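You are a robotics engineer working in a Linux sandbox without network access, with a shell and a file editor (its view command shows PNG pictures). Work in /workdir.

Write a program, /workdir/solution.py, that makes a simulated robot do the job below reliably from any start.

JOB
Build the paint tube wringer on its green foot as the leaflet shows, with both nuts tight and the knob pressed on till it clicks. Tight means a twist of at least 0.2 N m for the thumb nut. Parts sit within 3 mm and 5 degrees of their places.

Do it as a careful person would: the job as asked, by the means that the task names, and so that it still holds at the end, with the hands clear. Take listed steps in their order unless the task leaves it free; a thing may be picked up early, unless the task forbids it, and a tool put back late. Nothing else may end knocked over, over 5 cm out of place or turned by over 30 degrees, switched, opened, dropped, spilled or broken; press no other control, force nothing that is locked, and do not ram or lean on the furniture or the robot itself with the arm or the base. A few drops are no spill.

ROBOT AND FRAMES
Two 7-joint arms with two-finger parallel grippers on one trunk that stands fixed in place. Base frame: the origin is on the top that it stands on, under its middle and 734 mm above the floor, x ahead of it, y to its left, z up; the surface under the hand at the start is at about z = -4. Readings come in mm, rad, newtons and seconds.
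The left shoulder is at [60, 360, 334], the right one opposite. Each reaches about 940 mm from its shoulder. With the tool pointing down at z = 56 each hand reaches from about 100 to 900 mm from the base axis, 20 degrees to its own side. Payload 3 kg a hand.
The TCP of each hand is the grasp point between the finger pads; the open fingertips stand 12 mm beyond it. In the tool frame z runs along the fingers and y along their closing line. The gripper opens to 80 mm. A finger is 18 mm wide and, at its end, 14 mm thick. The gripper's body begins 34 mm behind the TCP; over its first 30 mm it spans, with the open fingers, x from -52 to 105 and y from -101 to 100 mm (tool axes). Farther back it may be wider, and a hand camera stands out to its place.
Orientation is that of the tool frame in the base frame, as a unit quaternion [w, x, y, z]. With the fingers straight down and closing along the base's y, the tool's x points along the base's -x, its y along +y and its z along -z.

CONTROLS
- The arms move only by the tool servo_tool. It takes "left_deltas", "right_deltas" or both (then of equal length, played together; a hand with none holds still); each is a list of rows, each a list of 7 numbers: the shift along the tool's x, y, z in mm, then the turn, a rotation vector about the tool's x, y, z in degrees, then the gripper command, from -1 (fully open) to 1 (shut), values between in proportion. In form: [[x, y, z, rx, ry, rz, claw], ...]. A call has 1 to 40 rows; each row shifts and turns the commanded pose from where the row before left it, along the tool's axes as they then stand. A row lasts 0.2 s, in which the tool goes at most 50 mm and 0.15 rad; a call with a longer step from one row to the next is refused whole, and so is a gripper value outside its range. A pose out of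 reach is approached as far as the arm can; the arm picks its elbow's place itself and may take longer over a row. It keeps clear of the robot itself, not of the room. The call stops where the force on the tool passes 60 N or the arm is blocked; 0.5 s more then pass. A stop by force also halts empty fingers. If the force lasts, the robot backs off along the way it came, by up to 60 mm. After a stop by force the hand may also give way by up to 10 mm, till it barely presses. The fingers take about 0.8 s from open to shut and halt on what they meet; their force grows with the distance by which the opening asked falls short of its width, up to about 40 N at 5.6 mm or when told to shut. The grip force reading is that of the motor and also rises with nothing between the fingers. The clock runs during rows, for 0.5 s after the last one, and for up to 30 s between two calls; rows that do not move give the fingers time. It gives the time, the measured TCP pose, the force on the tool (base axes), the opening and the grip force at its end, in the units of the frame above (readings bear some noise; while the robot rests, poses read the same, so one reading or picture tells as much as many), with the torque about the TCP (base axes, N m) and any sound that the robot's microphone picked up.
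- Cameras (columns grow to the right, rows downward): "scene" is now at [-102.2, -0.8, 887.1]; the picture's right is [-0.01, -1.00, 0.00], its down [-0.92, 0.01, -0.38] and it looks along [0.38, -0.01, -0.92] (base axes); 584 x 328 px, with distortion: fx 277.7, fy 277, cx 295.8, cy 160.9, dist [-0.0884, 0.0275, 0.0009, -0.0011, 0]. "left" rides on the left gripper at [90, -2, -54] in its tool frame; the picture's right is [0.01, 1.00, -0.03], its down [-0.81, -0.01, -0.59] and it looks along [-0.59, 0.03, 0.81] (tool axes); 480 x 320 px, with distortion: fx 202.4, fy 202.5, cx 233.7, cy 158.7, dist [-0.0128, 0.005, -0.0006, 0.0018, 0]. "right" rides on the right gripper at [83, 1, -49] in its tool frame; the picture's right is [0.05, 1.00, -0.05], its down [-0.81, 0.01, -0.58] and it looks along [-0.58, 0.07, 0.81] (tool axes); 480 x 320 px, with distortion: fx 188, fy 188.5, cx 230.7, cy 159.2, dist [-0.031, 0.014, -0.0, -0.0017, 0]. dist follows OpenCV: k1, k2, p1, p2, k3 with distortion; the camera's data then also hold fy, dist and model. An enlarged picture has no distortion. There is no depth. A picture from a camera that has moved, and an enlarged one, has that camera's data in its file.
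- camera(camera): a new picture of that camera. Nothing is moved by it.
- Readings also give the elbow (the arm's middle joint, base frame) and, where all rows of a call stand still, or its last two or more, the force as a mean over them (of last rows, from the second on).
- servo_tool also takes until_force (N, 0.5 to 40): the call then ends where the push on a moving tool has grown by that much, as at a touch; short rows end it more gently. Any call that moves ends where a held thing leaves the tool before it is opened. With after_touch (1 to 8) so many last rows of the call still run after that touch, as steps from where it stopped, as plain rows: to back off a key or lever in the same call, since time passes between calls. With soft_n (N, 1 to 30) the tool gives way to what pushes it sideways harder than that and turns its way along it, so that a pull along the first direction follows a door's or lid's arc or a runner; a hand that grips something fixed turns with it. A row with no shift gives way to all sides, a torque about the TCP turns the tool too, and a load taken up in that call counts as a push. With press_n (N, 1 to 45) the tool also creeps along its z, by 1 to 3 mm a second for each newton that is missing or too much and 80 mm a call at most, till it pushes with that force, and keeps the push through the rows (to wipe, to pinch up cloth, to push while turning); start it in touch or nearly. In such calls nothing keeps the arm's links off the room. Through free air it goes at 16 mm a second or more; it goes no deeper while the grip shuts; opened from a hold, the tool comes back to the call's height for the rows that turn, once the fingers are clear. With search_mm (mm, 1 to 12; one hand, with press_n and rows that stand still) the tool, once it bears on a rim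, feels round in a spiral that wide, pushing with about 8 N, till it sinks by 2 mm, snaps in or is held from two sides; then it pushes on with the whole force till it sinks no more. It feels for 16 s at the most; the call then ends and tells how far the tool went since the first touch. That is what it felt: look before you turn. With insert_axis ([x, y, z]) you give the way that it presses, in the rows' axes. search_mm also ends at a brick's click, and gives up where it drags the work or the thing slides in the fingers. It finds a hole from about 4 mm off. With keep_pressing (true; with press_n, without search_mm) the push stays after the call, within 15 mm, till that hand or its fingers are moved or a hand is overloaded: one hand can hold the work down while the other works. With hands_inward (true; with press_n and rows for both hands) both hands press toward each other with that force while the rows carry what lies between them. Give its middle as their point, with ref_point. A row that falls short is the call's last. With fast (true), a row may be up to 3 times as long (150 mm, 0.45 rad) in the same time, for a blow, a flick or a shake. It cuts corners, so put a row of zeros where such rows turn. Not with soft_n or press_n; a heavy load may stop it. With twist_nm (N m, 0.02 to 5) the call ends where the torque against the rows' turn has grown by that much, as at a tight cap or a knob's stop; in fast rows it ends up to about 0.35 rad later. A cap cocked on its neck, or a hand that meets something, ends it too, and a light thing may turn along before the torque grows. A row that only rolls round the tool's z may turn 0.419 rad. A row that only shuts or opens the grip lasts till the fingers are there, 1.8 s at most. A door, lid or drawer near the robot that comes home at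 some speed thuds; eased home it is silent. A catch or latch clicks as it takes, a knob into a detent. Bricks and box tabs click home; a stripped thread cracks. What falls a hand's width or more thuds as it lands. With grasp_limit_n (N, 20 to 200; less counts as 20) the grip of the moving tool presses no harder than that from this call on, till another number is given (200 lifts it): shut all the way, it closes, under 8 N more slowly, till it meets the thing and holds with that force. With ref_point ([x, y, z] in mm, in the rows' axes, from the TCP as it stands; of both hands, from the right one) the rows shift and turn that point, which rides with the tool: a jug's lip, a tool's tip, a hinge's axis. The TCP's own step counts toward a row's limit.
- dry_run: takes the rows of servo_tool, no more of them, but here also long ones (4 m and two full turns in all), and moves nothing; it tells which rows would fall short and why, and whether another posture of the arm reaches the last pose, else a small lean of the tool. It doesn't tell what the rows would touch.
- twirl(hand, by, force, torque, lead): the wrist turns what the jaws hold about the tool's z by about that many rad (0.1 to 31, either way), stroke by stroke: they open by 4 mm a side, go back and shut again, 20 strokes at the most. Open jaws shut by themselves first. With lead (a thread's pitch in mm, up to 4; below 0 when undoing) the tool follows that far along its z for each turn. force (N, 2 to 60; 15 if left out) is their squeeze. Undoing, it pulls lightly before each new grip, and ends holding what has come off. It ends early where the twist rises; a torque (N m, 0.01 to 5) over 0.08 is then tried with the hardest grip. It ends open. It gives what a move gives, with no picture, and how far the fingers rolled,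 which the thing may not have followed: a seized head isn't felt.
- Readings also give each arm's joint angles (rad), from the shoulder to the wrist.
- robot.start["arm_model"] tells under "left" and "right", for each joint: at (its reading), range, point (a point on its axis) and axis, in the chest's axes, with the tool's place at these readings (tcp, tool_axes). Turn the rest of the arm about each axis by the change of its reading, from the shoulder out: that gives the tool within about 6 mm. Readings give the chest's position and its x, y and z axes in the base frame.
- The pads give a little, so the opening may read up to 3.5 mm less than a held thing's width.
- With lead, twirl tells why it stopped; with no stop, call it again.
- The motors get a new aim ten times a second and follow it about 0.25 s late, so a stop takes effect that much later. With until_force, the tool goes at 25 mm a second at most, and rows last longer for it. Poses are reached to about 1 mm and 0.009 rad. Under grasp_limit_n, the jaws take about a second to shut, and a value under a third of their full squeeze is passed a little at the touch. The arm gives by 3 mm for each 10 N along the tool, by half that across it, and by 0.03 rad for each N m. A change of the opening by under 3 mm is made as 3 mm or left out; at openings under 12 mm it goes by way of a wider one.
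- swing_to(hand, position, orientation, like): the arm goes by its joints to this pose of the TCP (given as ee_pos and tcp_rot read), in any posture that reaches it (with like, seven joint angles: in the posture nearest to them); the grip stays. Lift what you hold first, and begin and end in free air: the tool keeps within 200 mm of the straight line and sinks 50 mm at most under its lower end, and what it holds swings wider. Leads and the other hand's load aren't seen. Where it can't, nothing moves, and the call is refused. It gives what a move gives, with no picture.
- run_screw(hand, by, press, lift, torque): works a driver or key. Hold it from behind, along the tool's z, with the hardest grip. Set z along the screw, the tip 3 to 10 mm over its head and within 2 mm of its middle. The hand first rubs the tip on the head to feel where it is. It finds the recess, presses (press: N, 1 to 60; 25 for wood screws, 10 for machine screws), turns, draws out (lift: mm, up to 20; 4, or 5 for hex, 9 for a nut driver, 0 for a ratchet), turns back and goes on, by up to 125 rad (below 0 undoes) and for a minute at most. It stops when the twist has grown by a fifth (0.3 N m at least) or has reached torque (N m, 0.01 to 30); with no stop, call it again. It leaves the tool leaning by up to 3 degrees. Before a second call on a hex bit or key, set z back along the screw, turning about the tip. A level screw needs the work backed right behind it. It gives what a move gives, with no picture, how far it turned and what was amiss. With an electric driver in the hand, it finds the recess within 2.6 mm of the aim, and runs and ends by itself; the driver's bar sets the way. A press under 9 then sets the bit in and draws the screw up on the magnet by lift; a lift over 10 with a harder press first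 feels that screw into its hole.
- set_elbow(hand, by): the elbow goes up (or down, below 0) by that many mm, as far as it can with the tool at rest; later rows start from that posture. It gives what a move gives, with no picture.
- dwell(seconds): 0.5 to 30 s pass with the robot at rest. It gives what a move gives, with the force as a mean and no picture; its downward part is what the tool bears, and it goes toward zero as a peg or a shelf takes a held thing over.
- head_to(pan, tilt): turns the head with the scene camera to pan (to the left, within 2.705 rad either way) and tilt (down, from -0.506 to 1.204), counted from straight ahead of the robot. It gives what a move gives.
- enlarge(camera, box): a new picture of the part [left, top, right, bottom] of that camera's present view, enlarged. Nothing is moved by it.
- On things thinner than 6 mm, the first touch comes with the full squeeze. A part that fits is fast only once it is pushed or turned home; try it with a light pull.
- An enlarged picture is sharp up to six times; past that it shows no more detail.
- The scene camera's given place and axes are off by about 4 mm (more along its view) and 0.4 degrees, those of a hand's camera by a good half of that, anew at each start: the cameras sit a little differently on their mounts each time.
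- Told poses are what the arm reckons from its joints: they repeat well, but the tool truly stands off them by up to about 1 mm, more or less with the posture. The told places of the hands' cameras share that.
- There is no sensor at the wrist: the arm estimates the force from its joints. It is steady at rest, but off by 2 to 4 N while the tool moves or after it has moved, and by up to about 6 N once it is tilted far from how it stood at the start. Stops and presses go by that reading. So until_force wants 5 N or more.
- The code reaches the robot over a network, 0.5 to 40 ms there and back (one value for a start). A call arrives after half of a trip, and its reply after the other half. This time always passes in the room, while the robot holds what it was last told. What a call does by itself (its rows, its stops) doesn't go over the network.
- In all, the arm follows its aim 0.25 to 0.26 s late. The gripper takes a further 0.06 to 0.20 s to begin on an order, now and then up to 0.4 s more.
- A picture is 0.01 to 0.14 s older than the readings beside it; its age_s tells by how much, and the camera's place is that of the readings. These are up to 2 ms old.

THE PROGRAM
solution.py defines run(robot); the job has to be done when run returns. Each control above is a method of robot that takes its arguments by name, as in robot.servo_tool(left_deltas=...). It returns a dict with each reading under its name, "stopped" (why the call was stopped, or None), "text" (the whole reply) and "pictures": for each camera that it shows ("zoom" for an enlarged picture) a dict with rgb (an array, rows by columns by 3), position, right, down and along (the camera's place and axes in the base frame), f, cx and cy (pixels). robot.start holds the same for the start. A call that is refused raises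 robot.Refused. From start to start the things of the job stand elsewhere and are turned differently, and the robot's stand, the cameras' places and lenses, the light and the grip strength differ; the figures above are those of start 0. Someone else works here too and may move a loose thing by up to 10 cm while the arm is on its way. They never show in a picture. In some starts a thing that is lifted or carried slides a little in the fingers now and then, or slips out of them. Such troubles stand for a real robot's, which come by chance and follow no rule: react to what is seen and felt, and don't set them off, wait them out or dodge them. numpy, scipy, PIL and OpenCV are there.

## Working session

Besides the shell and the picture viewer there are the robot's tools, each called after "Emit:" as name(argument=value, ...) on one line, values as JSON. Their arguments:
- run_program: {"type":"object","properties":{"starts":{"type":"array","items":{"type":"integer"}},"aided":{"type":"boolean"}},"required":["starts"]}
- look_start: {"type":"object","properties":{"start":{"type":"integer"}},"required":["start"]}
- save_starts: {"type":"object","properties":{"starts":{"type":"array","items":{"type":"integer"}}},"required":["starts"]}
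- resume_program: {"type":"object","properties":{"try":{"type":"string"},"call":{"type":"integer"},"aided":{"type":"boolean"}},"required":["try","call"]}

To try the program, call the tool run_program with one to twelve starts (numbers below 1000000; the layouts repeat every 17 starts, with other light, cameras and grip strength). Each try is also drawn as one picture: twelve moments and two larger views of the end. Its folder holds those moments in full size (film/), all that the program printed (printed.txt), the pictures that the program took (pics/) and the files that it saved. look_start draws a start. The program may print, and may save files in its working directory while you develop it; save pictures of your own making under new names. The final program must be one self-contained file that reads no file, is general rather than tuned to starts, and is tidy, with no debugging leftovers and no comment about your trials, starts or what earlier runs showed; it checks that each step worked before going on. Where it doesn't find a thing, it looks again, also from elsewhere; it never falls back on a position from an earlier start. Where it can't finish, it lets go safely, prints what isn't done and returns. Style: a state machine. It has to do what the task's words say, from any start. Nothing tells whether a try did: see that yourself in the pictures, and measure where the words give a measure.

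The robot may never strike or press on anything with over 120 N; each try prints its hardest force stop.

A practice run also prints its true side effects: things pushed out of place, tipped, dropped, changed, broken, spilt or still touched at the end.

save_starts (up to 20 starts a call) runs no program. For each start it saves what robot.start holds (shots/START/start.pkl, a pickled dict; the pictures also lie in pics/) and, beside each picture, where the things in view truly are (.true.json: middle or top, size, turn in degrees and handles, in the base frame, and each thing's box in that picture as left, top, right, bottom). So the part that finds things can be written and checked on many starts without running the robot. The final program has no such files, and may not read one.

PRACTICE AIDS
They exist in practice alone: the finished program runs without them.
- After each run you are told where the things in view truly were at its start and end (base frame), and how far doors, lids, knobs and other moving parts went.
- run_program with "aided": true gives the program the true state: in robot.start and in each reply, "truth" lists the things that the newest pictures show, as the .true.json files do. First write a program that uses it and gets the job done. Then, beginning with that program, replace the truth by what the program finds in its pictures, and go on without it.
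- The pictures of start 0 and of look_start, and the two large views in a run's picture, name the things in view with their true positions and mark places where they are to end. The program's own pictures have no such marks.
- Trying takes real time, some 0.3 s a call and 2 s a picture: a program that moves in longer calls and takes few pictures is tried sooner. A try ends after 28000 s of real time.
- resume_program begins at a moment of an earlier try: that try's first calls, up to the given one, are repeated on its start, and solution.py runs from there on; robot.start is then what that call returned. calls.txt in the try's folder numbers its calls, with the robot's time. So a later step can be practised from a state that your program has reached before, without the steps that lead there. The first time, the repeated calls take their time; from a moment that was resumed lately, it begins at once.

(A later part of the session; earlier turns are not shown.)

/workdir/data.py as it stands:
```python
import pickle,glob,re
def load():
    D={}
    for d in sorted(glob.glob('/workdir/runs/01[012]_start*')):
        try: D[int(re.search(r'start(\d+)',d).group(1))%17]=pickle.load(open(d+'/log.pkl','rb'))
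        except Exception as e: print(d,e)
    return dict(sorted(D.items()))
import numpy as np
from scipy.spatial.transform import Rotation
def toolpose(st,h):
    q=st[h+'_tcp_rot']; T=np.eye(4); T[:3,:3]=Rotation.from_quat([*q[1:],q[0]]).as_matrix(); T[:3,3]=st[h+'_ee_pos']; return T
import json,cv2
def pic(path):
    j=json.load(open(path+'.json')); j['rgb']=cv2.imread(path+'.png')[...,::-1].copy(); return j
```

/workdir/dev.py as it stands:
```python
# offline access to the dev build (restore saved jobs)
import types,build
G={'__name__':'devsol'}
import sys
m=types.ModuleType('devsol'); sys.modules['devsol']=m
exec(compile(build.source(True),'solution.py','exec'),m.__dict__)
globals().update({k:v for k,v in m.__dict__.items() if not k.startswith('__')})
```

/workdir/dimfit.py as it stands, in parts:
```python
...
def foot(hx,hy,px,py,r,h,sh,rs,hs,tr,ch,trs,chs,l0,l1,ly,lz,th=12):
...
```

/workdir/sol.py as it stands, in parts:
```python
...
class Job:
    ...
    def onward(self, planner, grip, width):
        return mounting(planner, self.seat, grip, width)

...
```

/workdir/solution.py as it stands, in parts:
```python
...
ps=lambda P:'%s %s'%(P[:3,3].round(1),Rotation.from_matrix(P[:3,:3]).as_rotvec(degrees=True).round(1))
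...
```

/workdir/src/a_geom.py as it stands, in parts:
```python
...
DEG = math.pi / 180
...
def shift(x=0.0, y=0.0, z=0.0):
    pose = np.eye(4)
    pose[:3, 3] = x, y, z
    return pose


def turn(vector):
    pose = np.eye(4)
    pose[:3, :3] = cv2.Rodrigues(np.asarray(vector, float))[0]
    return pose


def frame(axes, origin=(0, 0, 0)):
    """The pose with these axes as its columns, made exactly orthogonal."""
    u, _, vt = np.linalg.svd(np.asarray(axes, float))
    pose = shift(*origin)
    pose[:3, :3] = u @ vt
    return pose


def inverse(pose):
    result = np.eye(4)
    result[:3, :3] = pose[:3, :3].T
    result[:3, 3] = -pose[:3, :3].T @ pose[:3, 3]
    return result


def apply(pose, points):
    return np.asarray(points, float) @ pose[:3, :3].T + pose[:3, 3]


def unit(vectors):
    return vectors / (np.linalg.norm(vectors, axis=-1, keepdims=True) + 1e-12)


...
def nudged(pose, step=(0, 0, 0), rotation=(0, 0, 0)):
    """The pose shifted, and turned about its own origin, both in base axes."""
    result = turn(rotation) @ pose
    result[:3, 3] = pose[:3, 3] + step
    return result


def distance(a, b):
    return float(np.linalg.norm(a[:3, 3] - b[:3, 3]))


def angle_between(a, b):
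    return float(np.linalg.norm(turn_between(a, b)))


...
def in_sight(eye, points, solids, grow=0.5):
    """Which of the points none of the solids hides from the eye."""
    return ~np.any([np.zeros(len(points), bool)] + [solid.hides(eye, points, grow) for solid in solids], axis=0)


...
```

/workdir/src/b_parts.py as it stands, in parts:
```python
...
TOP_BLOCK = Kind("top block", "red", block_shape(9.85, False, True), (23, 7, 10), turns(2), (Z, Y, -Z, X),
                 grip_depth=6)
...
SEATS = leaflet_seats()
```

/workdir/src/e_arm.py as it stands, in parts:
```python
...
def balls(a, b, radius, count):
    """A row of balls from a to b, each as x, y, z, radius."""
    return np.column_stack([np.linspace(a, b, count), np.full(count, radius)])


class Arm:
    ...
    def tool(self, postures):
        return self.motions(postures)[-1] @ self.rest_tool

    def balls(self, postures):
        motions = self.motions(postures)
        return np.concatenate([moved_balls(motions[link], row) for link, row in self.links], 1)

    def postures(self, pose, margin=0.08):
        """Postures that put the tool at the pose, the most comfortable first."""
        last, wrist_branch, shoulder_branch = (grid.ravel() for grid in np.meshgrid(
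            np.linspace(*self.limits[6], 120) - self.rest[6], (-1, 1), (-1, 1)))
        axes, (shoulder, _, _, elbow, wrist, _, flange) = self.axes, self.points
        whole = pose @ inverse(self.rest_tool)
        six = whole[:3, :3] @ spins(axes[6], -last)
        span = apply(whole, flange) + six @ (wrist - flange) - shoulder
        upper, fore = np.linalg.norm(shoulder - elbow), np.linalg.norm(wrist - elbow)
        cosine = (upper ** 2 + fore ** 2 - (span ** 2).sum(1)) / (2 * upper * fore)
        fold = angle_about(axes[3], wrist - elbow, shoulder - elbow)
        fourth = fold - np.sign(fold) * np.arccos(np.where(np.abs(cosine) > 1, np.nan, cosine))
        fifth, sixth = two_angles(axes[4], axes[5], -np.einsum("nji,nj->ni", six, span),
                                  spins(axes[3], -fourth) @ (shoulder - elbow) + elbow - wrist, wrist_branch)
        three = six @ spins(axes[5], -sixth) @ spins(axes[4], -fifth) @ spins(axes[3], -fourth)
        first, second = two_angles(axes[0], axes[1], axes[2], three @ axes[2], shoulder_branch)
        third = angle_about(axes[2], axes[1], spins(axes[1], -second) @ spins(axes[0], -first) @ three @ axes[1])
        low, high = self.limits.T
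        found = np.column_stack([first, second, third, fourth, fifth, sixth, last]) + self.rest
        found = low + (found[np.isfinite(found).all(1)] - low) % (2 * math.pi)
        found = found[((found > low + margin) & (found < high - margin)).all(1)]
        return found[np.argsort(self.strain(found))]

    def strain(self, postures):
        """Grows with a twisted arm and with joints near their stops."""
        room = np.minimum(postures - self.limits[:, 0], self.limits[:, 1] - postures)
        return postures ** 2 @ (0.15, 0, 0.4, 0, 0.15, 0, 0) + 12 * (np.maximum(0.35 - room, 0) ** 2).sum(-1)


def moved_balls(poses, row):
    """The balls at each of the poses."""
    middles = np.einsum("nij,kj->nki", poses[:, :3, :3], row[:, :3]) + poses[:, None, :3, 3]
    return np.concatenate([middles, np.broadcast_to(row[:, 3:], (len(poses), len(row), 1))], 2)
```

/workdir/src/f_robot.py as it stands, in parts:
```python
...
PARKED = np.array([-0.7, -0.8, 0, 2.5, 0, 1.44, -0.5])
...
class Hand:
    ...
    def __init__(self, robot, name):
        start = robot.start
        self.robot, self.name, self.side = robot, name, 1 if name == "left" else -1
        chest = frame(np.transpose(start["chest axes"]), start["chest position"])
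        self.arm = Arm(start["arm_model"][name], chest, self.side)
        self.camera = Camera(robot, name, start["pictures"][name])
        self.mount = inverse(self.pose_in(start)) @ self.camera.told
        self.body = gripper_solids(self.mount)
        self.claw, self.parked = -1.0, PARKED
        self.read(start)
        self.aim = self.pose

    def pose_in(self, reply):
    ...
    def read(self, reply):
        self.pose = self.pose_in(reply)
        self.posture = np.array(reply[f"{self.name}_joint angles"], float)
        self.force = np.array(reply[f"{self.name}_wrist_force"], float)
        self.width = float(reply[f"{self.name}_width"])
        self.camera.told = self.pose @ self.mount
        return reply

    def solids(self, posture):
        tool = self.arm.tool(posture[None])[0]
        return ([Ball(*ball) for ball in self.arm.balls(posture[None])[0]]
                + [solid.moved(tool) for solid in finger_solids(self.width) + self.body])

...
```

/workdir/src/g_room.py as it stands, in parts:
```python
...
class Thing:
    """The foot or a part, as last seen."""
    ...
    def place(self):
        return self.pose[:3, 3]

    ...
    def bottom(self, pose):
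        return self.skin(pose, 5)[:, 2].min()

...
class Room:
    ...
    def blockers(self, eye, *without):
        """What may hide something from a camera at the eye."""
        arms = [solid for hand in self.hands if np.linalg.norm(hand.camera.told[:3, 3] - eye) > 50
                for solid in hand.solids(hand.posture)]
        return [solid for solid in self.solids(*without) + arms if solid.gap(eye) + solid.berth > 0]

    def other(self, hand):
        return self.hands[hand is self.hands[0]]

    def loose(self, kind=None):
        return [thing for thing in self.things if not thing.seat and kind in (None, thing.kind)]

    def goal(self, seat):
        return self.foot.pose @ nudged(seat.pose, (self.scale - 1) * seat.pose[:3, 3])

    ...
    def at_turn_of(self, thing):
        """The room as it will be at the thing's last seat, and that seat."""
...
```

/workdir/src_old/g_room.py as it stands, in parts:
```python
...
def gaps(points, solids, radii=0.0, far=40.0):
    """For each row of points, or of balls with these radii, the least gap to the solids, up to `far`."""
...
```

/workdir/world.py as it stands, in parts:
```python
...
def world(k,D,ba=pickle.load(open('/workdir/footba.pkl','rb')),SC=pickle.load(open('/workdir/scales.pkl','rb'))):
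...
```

View /tmp/m.png

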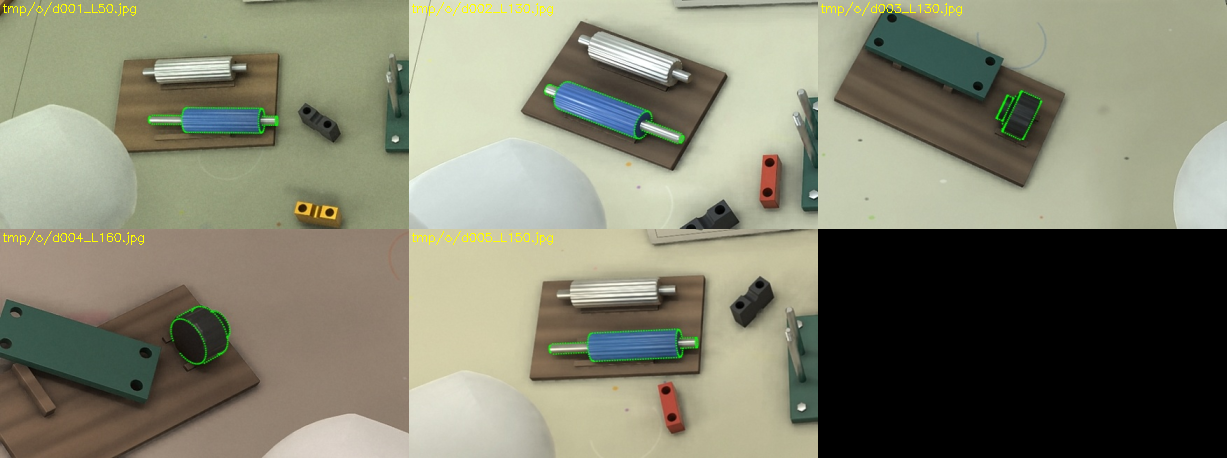

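```bash
cd /workdir; cat > src/i_plan.py <<'EOF'


# ---------------------------------------------------------------------------------------- planning

LEAST_GAP = 1.5
JAW_PLAY = 10.0     # by this the open jaws are wider than the part
PAD_MIDDLE = 2.85   # beyond the TCP
HOVER = 22.0        # a part is lined up this far from the posts or the shaft
LEANS = np.array([0, -15, 15, -22, -30, 30, 38, 45, 52]) * DEG
GRIPPER_BALLS = np.vstack([balls((0, -75, -68), (0, 75, -68), 42, 4), [(92, 0, -65, 30)]])
JOINT_LEVERS = np.array([450, 450, 300, 400, 200, 220, 100])


@dataclass
class Reach:
    """A way to a pose of the tool: by the joints to `start`, in `posture`, and straight on from there."""
    pose: np.ndarray
    start: np.ndarray
    posture: np.ndarray
    cost: float

    @property
    def way_out(self):
        return self.start[:3, 3] - self.pose[:3, 3]


@dataclass
class Grasp:
    """A way to take a thing: its pose in the tool frame before and after the jaws shut, and their openings."""
    before: np.ndarray
    after: np.ndarray
    opening: float
    width: float
    cost: float


@dataclass
class Plan:
    hand: Hand
    thing: Thing
    grasp: Grasp
    reach: Reach
    cost: float


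def lean_of(tool):
    return math.acos(np.clip(-tool[2, 2], -1, 1))


def grasps(thing):
    """The ways to take the thing as it lies. A thin one may be taken askew, for the jaws turn it straight."""
    kind, axes, half = thing.kind, thing.pose[:3, :3].T, thing.half
    upright = 2 if kind.is_round else int(np.abs(axes[:, 2]).argmax())
    up = axes[upright] * np.sign(axes[upright, 2])
    if not kind.is_round:
        closings = [(float(half[k] < 20), axes[k], half[k]) for k in range(3) if k != upright and half[k] < 33]
    elif up[2] > 0.7:
        closings = [(0.0, math.cos(a) * axes[0] + math.sin(a) * axes[1], half[0]) for a in np.arange(6) * 30 * DEG]
    else:
        level = unit(np.cross(axes[2], Z))
        upright, up = 0, np.cross(level, axes[2])
        closings = [(4 * abs(a), math.cos(a) * level + math.sin(a) * up, half[0]) for a in (0, -15 * DEG, 15 * DEG)]
    middle = apply(thing.pose, (0, 0, kind.grip_z * thing.scale))
    top = half[upright] - (middle - thing.place) @ up
    for (cost, closing, across), sign, lean in itertools.product(closings, (1, -1), LEANS):
        ahead = unit(np.cross(up, sign * closing))
        tip = 1.8 + 8.8 * (math.cos(lean) + 0.8 * abs(math.sin(lean))) + (across + 19) * abs(closing @ up)
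        square = frame(np.transpose([ahead, sign * closing, np.cross(ahead, sign * closing)]),
                       middle + up * max(0.0, top - kind.grip_depth, top - 2 * half[upright] + tip))
        variants = [(0, 0), (7, 0), (-7, 0)] if half.max() > 35 else [(0, 0)]
        if across < 8:
            variants = itertools.product((0, 11, -11), np.array([0, 20, -20, 40, -40]) * DEG)
        for aside, skew in variants:
            before, after = (inverse(square @ shift(x=aside) @ turn(angle * Z) @ turn(lean * Y) @ shift(z=-PAD_MIDDLE))
                             @ thing.pose for angle in (skew, 0))
            yield Grasp(before, after, (2 * across + 18 * abs(math.sin(skew)) + JAW_PLAY) / math.cos(skew), 2 * across,
                        cost + 2.5 * abs(lean) + (aside / 11) ** 2 + 6 * abs(skew))


class Planner:
    """Finds postures and paths for one hand and the thing that it deals with, while the other hand is parked."""

    def __init__(self, room, hand, thing=None):
        self.room, self.hand, self.arm, self.thing = room, hand, hand.arm, thing
        self.solids = room.solids(thing) + room.other(hand).solids(room.other(hand).parked)

    def tool_gap(self, poses, opening):
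        """The gripper's least gap at these poses. Its fingers may come close to the table, its body may not."""
        fingers, body = self.hand.skin(round(opening), 6)
        points = np.array([apply(pose, np.vstack([fingers, body])) for pose in poses])
        heights = points[..., 2] - self.room.table
        over_table = -1.0 if heights.min() < -1 else 0.4 * heights[:, len(fingers):].min()
        return over_table if over_table < 0 else min(over_table, gaps(points, self.solids, far=25).min())

    def arm_gaps(self, postures):
        """For each posture, the least gap of the arm to the scene and of the gripper to its own arm."""
        links = self.arm.balls(postures)
        outer, inner = links[:, 7:], links[:, :13]
        body = moved_balls(self.arm.tool(postures), GRIPPER_BALLS)
        apart = np.linalg.norm(body[:, :, None, :3] - inner[:, None, :, :3], axis=3)
        return np.minimum.reduce([gaps(outer[..., :3], self.solids, outer[..., 3]),
                                  (outer[..., 2] - outer[..., 3]).min(1) - self.room.table - 10,
                                  (apart - body[:, :, None, 3] - inner[:, None, :, 3]).min((1, 2)),
                                  *(200 * np.abs(postures - barred).max(1) - 40 for barred in self.hand.barred)])

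    def posture(self, pose, like=None, pull=0.02):
        """The best free posture for the pose and its cost, or None and infinity."""
        postures = self.arm.postures(pose)
        if not len(postures):
            return None, math.inf
        like = self.hand.posture if like is None else like
        costs = self.arm.strain(postures) + pull * ((postures - like) ** 2).sum(1)
        best = np.argsort(costs)[:24]
        room = self.arm_gaps(postures[best])
        costs = np.where(room > 8, costs[best] + (40 - room) / 20, math.inf)
        return (postures[best[costs.argmin()]], costs.min()) if costs.min() < math.inf else (None, math.inf)

    def reach(self, pose, way, least, opening):
        """How to come to the pose straight from at least that far along `way`, or None."""
        gap = self.tool_gap([pose], opening)
        posture, cost = self.posture(pose) if gap >= LEAST_GAP else (None, math.inf)
        if posture is None:
            return None
        length = next((least + more for more in range(0, 121, 15)
                       if self.tool_gap([nudged(pose, (least + more) * way)], opening) > 20 - more / 8), None)
        if length is None:
            return None
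        gap = min(gap, self.tool_gap([nudged(pose, step * way) for step in np.arange(8, length, 10)], opening))
        start = nudged(pose, length * way)
        first, _ = self.posture(start, posture, 3.0)
        if gap < LEAST_GAP or first is None or np.abs(first - posture).max() > 0.9:
            return None
        return Reach(pose, start, first, cost + max(0, 10 - gap) ** 2 / 20)

    def picking(self, grasp):
        """How to come to that grasp and lift the thing, or None."""
        thing = self.thing
        pose = thing.pose @ inverse(grasp.before)
        for way in (-pose[:3, 2], Z) if lean_of(pose) > 8 * DEG else (Z,):
            reach = self.reach(pose, way, 65, grasp.opening)
            if not reach:
                continue
            steps = np.vstack([0 * Z, np.linspace(5 * Z, reach.way_out, 14)])
            lifted = gaps(thing.skin(thing.pose, 5) + steps[:, None], self.solids)
            if lifted.min() > min(lifted[0] - 0.7, 2.0):
                beside = [solid for solid in self.room.clutter if solid.gap(thing.place * (1, 1, 0)) > 0]
                gap = gaps(apply(pose, np.vstack(self.hand.skin(round(grasp.opening), 6))), beside, far=6)
                reach.cost += (6 - max(gap, 0)) / 3
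                return reach
        return None

    def mounting(self, grip, width, seat):
        """The best way to bring the thing, held with that grip, to the seat, or None."""
        way, scale, best = self.room.way(seat), self.room.scale, None
        poses = [self.room.goal(seat) @ symmetry @ inverse(grip) for symmetry in seat.kind.symmetries]
        for pose in sorted(poses, key=lean_of):
            if lean_of(pose) > 100 * DEG or (best and best.cost < 2.5 * lean_of(pose)):
                break
            for short in np.arange(0, seat.may_slide * scale + 1, 3):
                end = nudged(pose, short * way)
                if not seat.may_slide or self.tool_gap([end], width + JAW_PLAY) > 3:
                    reach = self.reach(end, way, seat.travel * scale + HOVER - short, width + JAW_PLAY)
                    if reach:
                        reach.cost += 2.5 * lean_of(pose) + short / 40
                        best = reach if not best or reach.cost < best.cost else best
                        break
        return best

    def setting_down(self, grip, width, spots):
        """The best way to put the thing on one of the spots, as near to its usual side up as can be, or None."""
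        thing = self.thing
        for rank, up in enumerate(thing.kind.ups):
            rising = min(((grip @ symmetry)[:3, :3] @ up for symmetry in thing.kind.symmetries), key=lambda v: v[2])
            lean, hinge = math.acos(np.clip(-rising[2], -1, 1)), unit(np.cross(Z, rising))
            lies_flat = thing.half @ np.abs(up) == thing.half.min()
            for tilt in np.array([0, 14, 35][:2 + lies_flat]) * DEG:
                leaning = turn(math.pi * X) @ turn(max(lean - tilt, 0) * hinge)
                leaning = nudged(leaning, (self.room.table - thing.bottom(leaning @ grip)) * Z)
                for x, y in spots if lean - tilt < 60 * DEG else ():
                    poses = [nudged(leaning, (x, y, 0), yaw * DEG * Z) for yaw in range(0, 360, 45)]
                    found = [reach for reach in (self.reach(pose, Z, 65, width + JAW_PLAY) for pose in poses) if reach]
                    if found:
                        best = min(found, key=lambda reach: reach.cost)
                        best.cost += 8 * rank + 3 * tilt
                        return best
        return None

    def lookouts(self, target, away, slants=(36, 20)):
        """Reaches that point the camera at the target from that far and that many degrees off the vertical."""
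        found = []
        for slant, yaw in itertools.product(slants, range(0, 360, 30)):
            camera = shift(*target) @ turn(yaw * DEG * Z) @ turn((slant - 180) * DEG * X) @ shift(z=-away)
            pose = camera @ inverse(self.hand.mount)
            posture, cost = self.posture(pose, pull=0.1)
            if (posture is not None and self.tool_gap([pose], self.hand.width) > 20
                    and in_sight(camera[:3, 3], target[None], self.room.stand + self.room.leaflet, 20)[0]):
                found.append(Reach(pose, pose, posture, cost + slants.index(slant)))
        return sorted(found, key=lambda reach: reach.cost)

    def route(self, goal, grip=None):
        """Postures to swing through to reach the goal posture, or None. `grip` is the held thing's pose."""
        skin = np.vstack([*self.hand.skin(round(self.hand.width), 14),
                          *([] if grip is None else [self.thing.skin(grip, 8)])])

        def clearances(postures):
            tools = self.arm.tool(postures)
            points = np.einsum("nij,kj->nki", tools[:, :3, :3], skin) + tools[:, None, :3, 3]
            return np.minimum.reduce([gaps(points, self.solids), points[..., 2].min(1) - self.room.table - 30,
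                                      self.arm_gaps(postures) + 10]), tools[:, :3, 3]

        ends = np.array([self.hand.posture, goal])
        end_gaps, end_places = clearances(ends)

        def is_free(a, b):
            postures = np.linspace(a, b, 3 + math.ceil(np.abs(b - a) @ JOINT_LEVERS / 25))
            for some in (postures[2::5], postures):
                found, places = clearances(some)
                gone = np.linalg.norm(places[:, None] - end_places, axis=2)
                if (found < np.minimum((end_gaps - 6 + 0.08 * gone).min(1), 24)).any():
                    return False
            return True

        nodes, checked = list(ends), {}
        for batch in self.waypoints(ends):
            nodes += batch
            while True:
                lengths = np.linalg.norm(np.array(nodes)[:, None] - nodes, axis=2) + 0.3
                for pair in (pair for pair, free in checked.items() if not free):
                    lengths[pair] = lengths[pair[::-1]] = 0
                total, before = dijkstra(lengths, indices=1, return_predecessors=True)
                if np.isinf(total[0]):
                    break
                path = [0]
                while path[-1] != 1:
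                    path.append(before[path[-1]])
                for pair in zip(path, path[1:]):
                    if pair not in checked:
                        checked[pair] = is_free(nodes[pair[0]], nodes[pair[1]])
                    if not checked[pair]:
                        break
                else:
                    return [stop for a, b in zip(path, path[1:]) for stop in self.stages(nodes[a], nodes[b])]
        return None

    def waypoints(self, ends):
        """Batches of postures ever higher over the way between two postures."""
        yield []
        between = np.linspace(*ends, 5)
        for height in (110, 180, 260, 360, 480):
            batch = []
            for like, pose in zip(between, self.arm.tool(between)):
                pose[2, 3] = self.room.table + height
                batch.append(self.posture(pose, like, 1.0)[0])
            yield [posture for posture in batch if posture is not None]
        yield [np.array([swivel, *PARKED[1:]]) for swivel in (-0.7, 0.0, 0.7)]

    def stages(self, a, b):
        """Splits a swing so that the tool goes nearly straight in each stage."""
        first, middle, last = self.arm.tool(np.linspace(a, b, 3))[:, :3, 3]
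        if np.linalg.norm(middle - (first + last) / 2) < 35 and np.abs(b - a).max() < 2:
            return [b]
        return self.stages(a, (a + b) / 2) + self.stages((a + b) / 2, b)


def free_spots(room, thing, eye):
    """A few places near the foot where the table is seen to be bare, the best for the thing first."""
    grid = room.grid(330, 30)
    grid = grid[in_sight(eye, grid, room.blockers(eye), thing.radius)]
    tall = gaps(grid[:, None] + 10 * Z, room.stand + room.leaflet + room.foot.solids(), far=110)
    any_gap = gaps(grid[:, None] + 10 * Z, room.solids() + room.clutter, far=thing.radius + 45) - thing.radius
    costs = np.linalg.norm(grid - thing.place, axis=1) / 12 - tall - 2 * any_gap
    spots = []
    for k in np.argsort(costs):
        if any_gap[k] > 15 and all(np.linalg.norm(grid[k, :2] - spot) > 100 for spot in spots):
            spots.append(grid[k, :2])
    return spots[:3]


def best_plan(room, things, onward, enough=0.0):
    """The best way to pick one of the things so that `onward(planner, grip, width)` finds a way on, or None."""
    options = []
    for thing, hand in itertools.product(things, room.hands):
        planner = Planner(room, hand, thing)
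        for grasp in grasps(thing):
            pose = thing.pose @ inverse(grasp.before)
            failures = sum(1 + 4 * (angle_between(pose, failed) < 25 * DEG)
                           for by, failed in thing.failed_grasps if by is hand)
            options.append((grasp.cost + hand.handicap + failures, grasp, planner))
    best, onward_costs = None, {}
    for cost, grasp, planner in sorted(options, key=lambda option: option[0]):
        if best and best.cost < max(enough, cost + min(onward_costs.values()) + 0.5):
            break
        turned = grasp.after[:3, 2] if planner.thing.kind.is_round else grasp.after[:3, :3].ravel()
        key = (planner.hand, *np.round(10 * turned), *grasp.after[:3, 3].round())
        reach = None if onward_costs.get(key) == math.inf else planner.picking(grasp)
        if reach:
            if key not in onward_costs:
                way_on = onward(planner, grasp.after, grasp.width)
                onward_costs[key] = way_on.cost if way_on else math.inf
            total = cost + reach.cost + onward_costs[key]
            if total < (best.cost if best else math.inf):
                best = Plan(planner.hand, planner.thing, grasp, reach, total)
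    return best
EOF
python3 - <<'EOF'
import re
p='/workdir/src/f_robot.py'; s=open(p).read()
s=s.replace("""        self.claw, self.parked = -1.0, PARKED
""","""        self.claw, self.parked = -1.0, PARKED
        self.handicap = 0.0     # the cost of working with this hand if its camera sees badly
        self.barred = []        # postures that the arm would not take
""")
open(p,'w').write(s)
p='/workdir/src/g_room.py'; s=open(p).read()
s=s.replace("""    def other(self, hand):""","""    def grid(self, radius, step):
        \"\"\"Points on the table, in front of the robot and within that radius of the foot.\"\"\"
        ticks = np.arange(-radius, radius + 1, step)
        points = np.array([(x, y, 0) for x in ticks for y in ticks if math.hypot(x, y) <= radius])
        points = points + (*self.foot.place[:2], self.table)
        return points[(points[:, 0] > -40) & (points[:, 0] < self.foot.place[0] + 380)]

    def other(self, hand):""")
open(p,'w').write(s)
p='/workdir/src/e_arm.py'; s=open(p).read()
s=s.replace("margin=0.08","margin=0.05"); open(p,'w').write(s)
EOF
cat > plantest.py <<'EOF'
from world import *; import time
D=load()
import sys
for k in [int(a) for a in sys.argv[1:]] or D:
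    R=world(k,D); out=[]; T=time.time(); tr=0; eye=np.array([-102,0,887.])
    def do(p,on):
        global tr
        t=p.thing; t0=time.time(); pl=Planner(R,p.hand,t); g=p.grasp.after; r1=Planner(R,p.hand).route(p.reach.posture); p.hand.posture=p.reach.posture; p.hand.width=p.grasp.width; m=on(pl,g,p.grasp.width); r2=pl.route(m.posture,g); p.hand.posture=PARKED; tr+=time.time()-t0
        out.append('%s%.0f/%.0f:%.1f[%s%s]'%(p.hand.name[0],lean_of(p.reach.pose)/DEG,lean_of(m.pose)/DEG,p.cost,len(r1) if r1 else 'X',len(r2) if r2 else 'X')); t.pose=m.pose@g
    def aside(t):
        on=functools.partial(Planner.setting_down,spots=free_spots(R,t,eye)); p=best_plan(R,[t],on)
        out.append('ASIDE(%s %s'%(t.kind.name,t.place[:2].round()))
        if p: do(p,on)
        out.append('->%s)'%t.place[:2].round())
    for t in R.loose():
        if distance(t.pose,R.foot.pose)<200:
            later,seat=R.at_turn_of(t)
            if not best_plan(later,[t],functools.partial(Planner.mounting,seat=seat),math.inf): out.append('PRE'); aside(t)
    for seat in SEATS:
        ts=R.loose(seat.kind)
        if not ts: out.append('(none)'); R.things.append(Thing(seat.kind,R.goal(seat),R.scale,seat)); continue
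        on=functools.partial(Planner.mounting,seat=seat)
        p=best_plan(R,ts,on)
        if not p: aside(ts[0]); p=best_plan(R,ts,on)
        t=p.thing if p else ts[0]
        if p: do(p,on)
        else: out.append('FAIL(%s %s)'%(seat.kind.name,t.place[:2]))
        t.pose=R.goal(seat); t.seat=seat
    print(k,'%.0fs %.0fs'%(time.time()-T,tr),*out,flush=True)
EOF
(python3 - 0 1 2 3 4 5 6 7 < plantest.py > /tmp/a.txt 2>&1 &  python3 - 8 9 10 11 12 13 14 15 16 < plantest.py > /tmp/b.txt 2>&1; wait); cat /tmp/a.txt /tmp/b.txt
```

```text
0 8s 4s l0/0:3.7[52] r0/0:5.1[63] l15/21:5.2[22] r0/0:2.2[42] l0/0:2.2[42] l0/0:1.4[22] r0/0:2.7[52] l0/0:5.0[51] l0/0:0.4[52] l0/0:3.8[41] l15/15:4.4[42] r15/21:3.8[22]
1 12s 5s r0/0:4.6[42] l0/0:3.1[52] l0/0:3.2[32] l0/0:2.0[52] l0/0:2.8[52] l0/15:1.1[22] r0/0:1.9[42] l0/0:1.3[52] l0/0:0.7[53] l15/15:4.3[52] r15/15:6.1[45] r15/21:6.6[22]
2 27s 4s r15/15:6.5[64] l15/15:7.5[45] r15/33:6.2[35] r15/15:3.8[24] r15/15:6.4[23] r0/0:2.1[42] r15/15:3.8[22] r15/15:15.2[X5] r0/0:2.2[24] r0/0:5.7[22] l22/22:6.5[42] r15/21:2.4[21]
Traceback (most recent call last):
  File "<stdin>", line 18, in <module>
  File "<stdin>", line 11, in aside
  File "solution.py", line 1373, in free_spots
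  File "solution.py", line 155, in gaps
    self.flanks = np.zeros((0, 5))      # point on an axis along z, radius, growth of the radius
            ^^^^^^^^^^^
ValueError: zero-size array to reduction operation minimum which has no identity
8 9s 4s r0/0:4.7[52] r22/22:6.9[52] r15/21:5.8[42] r0/0:2.1[53] r0/0:2.7[47] l0/0:0.8[32] l0/0:1.0[42] l0/0:5.5[42] l0/0:0.6[52] l0/0:4.0[42] r0/0:3.6[23] l15/33:4.0[52]
9 8s 4s r0/0:3.6[52] l0/0:2.9[42] l0/15:3.6[22] r0/0:2.5[42] l15/15:3.4[32] l0/15:1.2[21] r0/0:1.5[41] l0/0:2.0[42] l0/0:0.4[52] l0/0:4.0[42] l0/0:4.5[43] l15/33:3.3[41]
10 10s 3s l0/0:3.3[42] r0/0:3.4[52] l0/0:5.0[22] l0/0:4.2[52] l15/15:4.3[42] l0/0:1.1[21] r0/0:1.1[42] l0/0:4.1[52] l0/0:0.6[42] l0/0:3.7[52] l15/15:4.4[52] r30/33:3.3[21]
11 17s 5s l0/0:2.8[42] l30/30:5.7[55] r0/0:2.2[54] r15/15:4.6[42] l15/15:5.1[42] l0/15:1.4[33] r0/0:1.1[52] r22/22:10.8[4X] l0/0:0.5[52] l0/0:6.2[52] r15/15:8.1[42] r15/21:4.7[21]
12 11s 4s l0/0:2.7[52] l0/0:4.6[62] l15/33:5.2[52] l15/15:5.4[52] r0/0:5.5[52] l0/0:1.2[52] l0/0:0.9[42] l0/0:1.3[52] r0/0:0.4[42] l0/0:3.9[41] l15/15:4.3[53] l15/21:2.9[23]
13 11s 4s r0/0:4.3[52] l0/0:4.3[42] r0/0:2.4[53] l15/15:3.4[44] l15/15:4.6[48] l0/15:1.7[21] r15/15:2.4[52] r22/22:3.8[62] l0/0:0.9[52] l0/0:3.7[52] r0/0:5.0[41] r15/21:3.1[22]
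14 17s 5s r0/0:3.7[42] r0/0:3.9[75] r0/0:3.4[43] l0/0:2.7[52] l15/15:7.6[42] l0/30:2.6[53] r15/15:2.3[42] r15/15:4.2[52] l15/15:2.8[23] l15/15:4.3[52] l15/15:7.4[54] l15/21:3.8[44]
15 10s 3s l0/0:2.8[52] r0/0:2.9[52] r0/0:2.8[51] l0/0:2.7[22] l0/0:3.3[42] l0/0:1.5[21] r0/0:1.2[52] l0/0:6.2[42] l0/0:0.4[52] r0/0:4.3[42] r15/15:4.8[44] l15/21:4.3[52]
16 13s 6s r0/0:5.0[42] l0/0:5.0[52] l0/0:2.4[25] r0/0:2.0[42] l0/0:3.0[52] l0/15:1.8[25] r0/0:1.2[42] r0/0:1.6[52] l0/0:0.5[52] l0/0:3.6[42] l15/15:4.6[53] r15/21:5.5[22]
```

```bash
cd /workdir; python3 - <<'EOF'
p='/workdir/src/i_plan.py'; s=open(p).read()
s=s.replace("room.blockers(eye), thing.radius)]","room.blockers(eye), 10)]")
s=s.replace("""        if np.linalg.norm(middle - (first + last) / 2) < 35 and np.abs(b - a).max() < 2:
""","""        bulge = middle - (first + last) / 2
        if np.linalg.norm(bulge) < 80 and bulge[2] > -30 and np.abs(b - a).max() < 2.5:
""")
a=s.index("    def waypoints"); b=s.index("    def stages")
s=s[:a]+'''    def waypoints(self, ends):
        """Batches of postures ever higher over the way between two postures, and then beside its ends."""
        def moved(postures, steps):
            found = [self.posture(nudged(pose, step), like, 1.0)[0]
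                     for like, pose, step in zip(postures, self.arm.tool(postures), steps)]
            return [posture for posture in found if posture is not None]

        yield []
        between = np.linspace(*ends, 5)
        heights = self.arm.tool(between)[:, 2, 3] - self.room.table
        for height in (110, 180, 260, 360, 480):
            yield moved(between, np.outer(height - heights, Z))
        for far in (50, 120):
            steps = [far * np.array([math.cos(a), math.sin(a), 0.5]) for a in np.arange(8) * 45 * DEG]
            yield [posture for step in steps for posture in moved(ends, [step, step])]
        yield [np.array([swivel, *PARKED[1:]]) for swivel in (-0.7, 0.0, 0.7)]

'''+s[b:]
open(p,'w').write(s)
EOF
(python3 - 2 3 4 5 < plantest.py > /tmp/a.txt 2>&1 &  python3 - 6 7 11 13 15 < plantest.py > /tmp/b.txt 2>&1; wait); cat /tmp/a.txt /tmp/b.txt
```

```text
2 30s 6s r15/15:6.5[33] l15/15:7.5[43] r15/33:6.2[23] r15/15:3.8[24] r15/15:6.4[22] r0/0:2.1[22] r15/15:3.8[21] r15/15:15.2[X3] r0/0:2.2[13] r0/0:5.7[12] l22/22:6.5[42] r15/21:2.4[11]
3 47s 3s PRE ASIDE(drive roller [ 390. -133.] ->[ 390. -133.]) l0/0:3.9[32] l0/0:6.1[22] ASIDE(drive roller [ 390. -133.] ->[ 390. -133.]) FAIL(drive roller [ 389.78 -133.42]) r15/15:4.9[12] l15/15:4.9[42] l15/0:2.4[32] l0/0:4.1[22] r0/0:2.3[12] r15/15:3.6[12] r0/0:5.3[22] r15/15:5.3[13] r15/21:4.9[11]
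4 13s 3s PRE ASIDE(top block [363.   6.] l15/15:5.4[31] ->[287. -86.]) l0/0:4.0[32] r0/0:5.3[32] r0/0:3.0[42] l0/0:2.4[11] l0/0:2.3[22] l0/15:1.3[22] l0/0:0.5[21] l0/0:1.0[32] l0/0:0.4[22] l0/0:3.9[41] l22/22:7.2[32] l15/21:3.6[32]
5 13s 5s r0/0:3.2[41] r45/45:6.0[44] r15/21:4.9[42] l0/0:3.2[32] r0/0:2.9[22] r0/15:1.2[41] l0/0:0.9[41] r0/0:4.3[32] l0/0:0.4[32] l0/0:3.9[32] ASIDE(thumb nut [  99. -227.] r45/45:8.2[21] ->[ 173. -129.]) l0/0:4.2[42] l15/33:3.7[41]
6 11s 3s r15/15:4.8[32] l0/0:4.7[22] l0/0:4.6[22] l0/0:2.8[32] l0/0:2.7[32] l0/15:1.3[22] r0/0:2.2[22] r15/15:3.1[32] l0/0:0.5[42] r15/15:3.9[11] l15/15:4.4[32] r30/33:4.1[21]
7 11s 5s l0/0:4.0[42] r15/15:5.8[32] l0/0:2.9[22] r0/0:3.9[22] r0/0:2.4[21] l0/15:1.4[22] l0/0:4.4[22] r15/15:4.5[38] r0/0:1.2[12] l0/0:4.0[22] l0/0:4.2[52] r15/33:4.6[11]
11 17s 5s l0/0:2.8[22] l30/30:5.7[35] r0/0:2.2[44] r15/15:4.6[32] l15/15:5.1[31] l0/15:1.4[23] r0/0:1.1[41] r22/22:10.8[34] l0/0:0.5[42] l0/0:6.2[32] r15/15:8.1[22] r15/21:4.7[21]
13 11s 4s r0/0:4.3[42] l0/0:4.3[21] r0/0:2.4[53] l15/15:3.4[34] l15/15:4.6[45] l0/15:1.7[11] r15/15:2.4[32] r22/22:3.8[42] l0/0:0.9[32] l0/0:3.7[41] r0/0:5.0[21] r15/21:3.1[21]
15 9s 3s l0/0:2.8[51] r0/0:2.9[42] r0/0:2.8[41] l0/0:2.7[22] l0/0:3.3[31] l0/0:1.5[11] r0/0:1.2[42] l0/0:6.2[22] l0/0:0.4[32] r0/0:4.3[22] r15/15:4.8[24] l15/21:4.3[32]
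```

```bash
cd /workdir; cat > /tmp/t.py <<'EOF'
from world import *
D=load(); R=world(2,D); t=min(R.loose(TOP_BLOCK),key=lambda t:abs(t.place[1]+456)); L,seat=R.at_turn_of(t)
for name,RR in(('now',R),('later',L)):
  for h in R.hands:
    P=Planner(RR,h,t); o=[]
    for g in grasps(t):
        r=P.picking(g)
        if r: o.append((g.cost+r.cost,g,r))
    o.sort(key=lambda x:x[0]); print(name,h.name,len(o))
    for c,g,r in o[:8]:
        rt=Planner(RR,h).route(r.posture); m=P.mounting(g.after,g.width,seat)
        print('  %.1f %.1f w%.0f'%(c,g.cost,g.width),ps(r.pose),r.way_out,r.posture,'gap',P.tool_gap([r.start],g.opening).round(1),P.arm_gaps(r.posture[None]),rt and len(rt),m and m.cost)
print(t.place,R.foot.place)
EOF
python3 - < /tmp/t.py
```

```text
now left 0
now right 9
  7.2 5.8 w13 [ 196.7 -456.     5.2] [178.3   1.6 -23.5] [16.82  0.29 62.79] [-0.78  0.32  0.51  2.73  2.59 -0.44  0.25] gap 22.9 [40.] 4 3.2882789992075083
  8.1 6.8 w13 [ 188.4 -463.2    5.2] [178.3   1.6 -23.5] [16.82  0.29 62.79] [-0.93  0.33  0.65  2.77  2.48 -0.45  0.35] gap 25.0 [40.] 4 4.4353884814537725
  8.7 6.8 w13 [ 205.  -448.8    5.2] [178.3   1.6 -23.5] [20.7   0.36 77.27] [-0.88  0.3   0.65  2.71  2.62 -0.5   0.25] gap 25.0 [40.] 3 2.117071242589253
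  8.7 6.1 w13 [ 197.1 -456.     5.1] [176.5   1.5 -34.3] [ 0.  0. 65.] [-0.6   0.37  0.32  2.69  2.68 -0.52  0.15] gap 21.9 [40.] None 2.7354771624559433
  9.3 7.1 w13 [ 188.8 -463.2    5.1] [176.5   1.5 -34.3] [24.35  0.42 60.27] [ 0.32  0.52 -0.8   2.63 -2.77 -0.52 -0.86] gap 25.0 [40.] None 3.743630932641347
  9.8 6.2 w13 [ 187.7 -463.2    5.3] [180.    1.6   0. ] [  0.   0. 140.] [ 0.18 -0.33 -0.66  2.95  2.71 -0.5  -0.09] gap 11.8 [23.6] 3 1.9677441856470723
  9.9 6.5 w13 [ 197.4 -456.     5. ] [   1.3 -150.     0.4] [54.99  0.96 95.26] [-0.49 -0.16  0.15  2.97 -0.21  0.84 -0.18] gap 21.2 [40.] 1 2.776171262725188
  10.3 7.5 w13 [ 189.1 -463.2    5. ] [   1.3 -150.     0.4] [47.49  0.83 82.27] [ 1.54  0.78 -1.51  2.95  0.82  1.01 -0.95] gap 19.0 [40.] 5 4.575083955987608
later left 0
later right 3
  10.4 7.5 w13 [ 189.1 -463.2    5. ] [   1.3 -150.     0.4] [47.49  0.83 82.27] [ 1.54  0.78 -1.51  2.95  0.82  1.01 -0.95] gap 19.0 [40.] 5 None
  12.0 6.8 w13 [ 205.  -448.8    5.2] [   1.4 -165.     0.2] [24.58  0.43 91.76] [-0.69  0.23  0.42  2.69  2.81 -0.52 -3.12] gap 19.3 [40.] None 3.235460722858189
  13.0 6.5 w13 [ 197.4 -456.     5. ] [   1.3 -150.     0.4] [54.99  0.96 95.26] [-0.49 -0.16  0.15  2.97 -0.21  0.84 -0.18] gap 21.2 [40.] 1 None
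[ 196. -456.   -1.] [ 305.   -456.      1.32]
```

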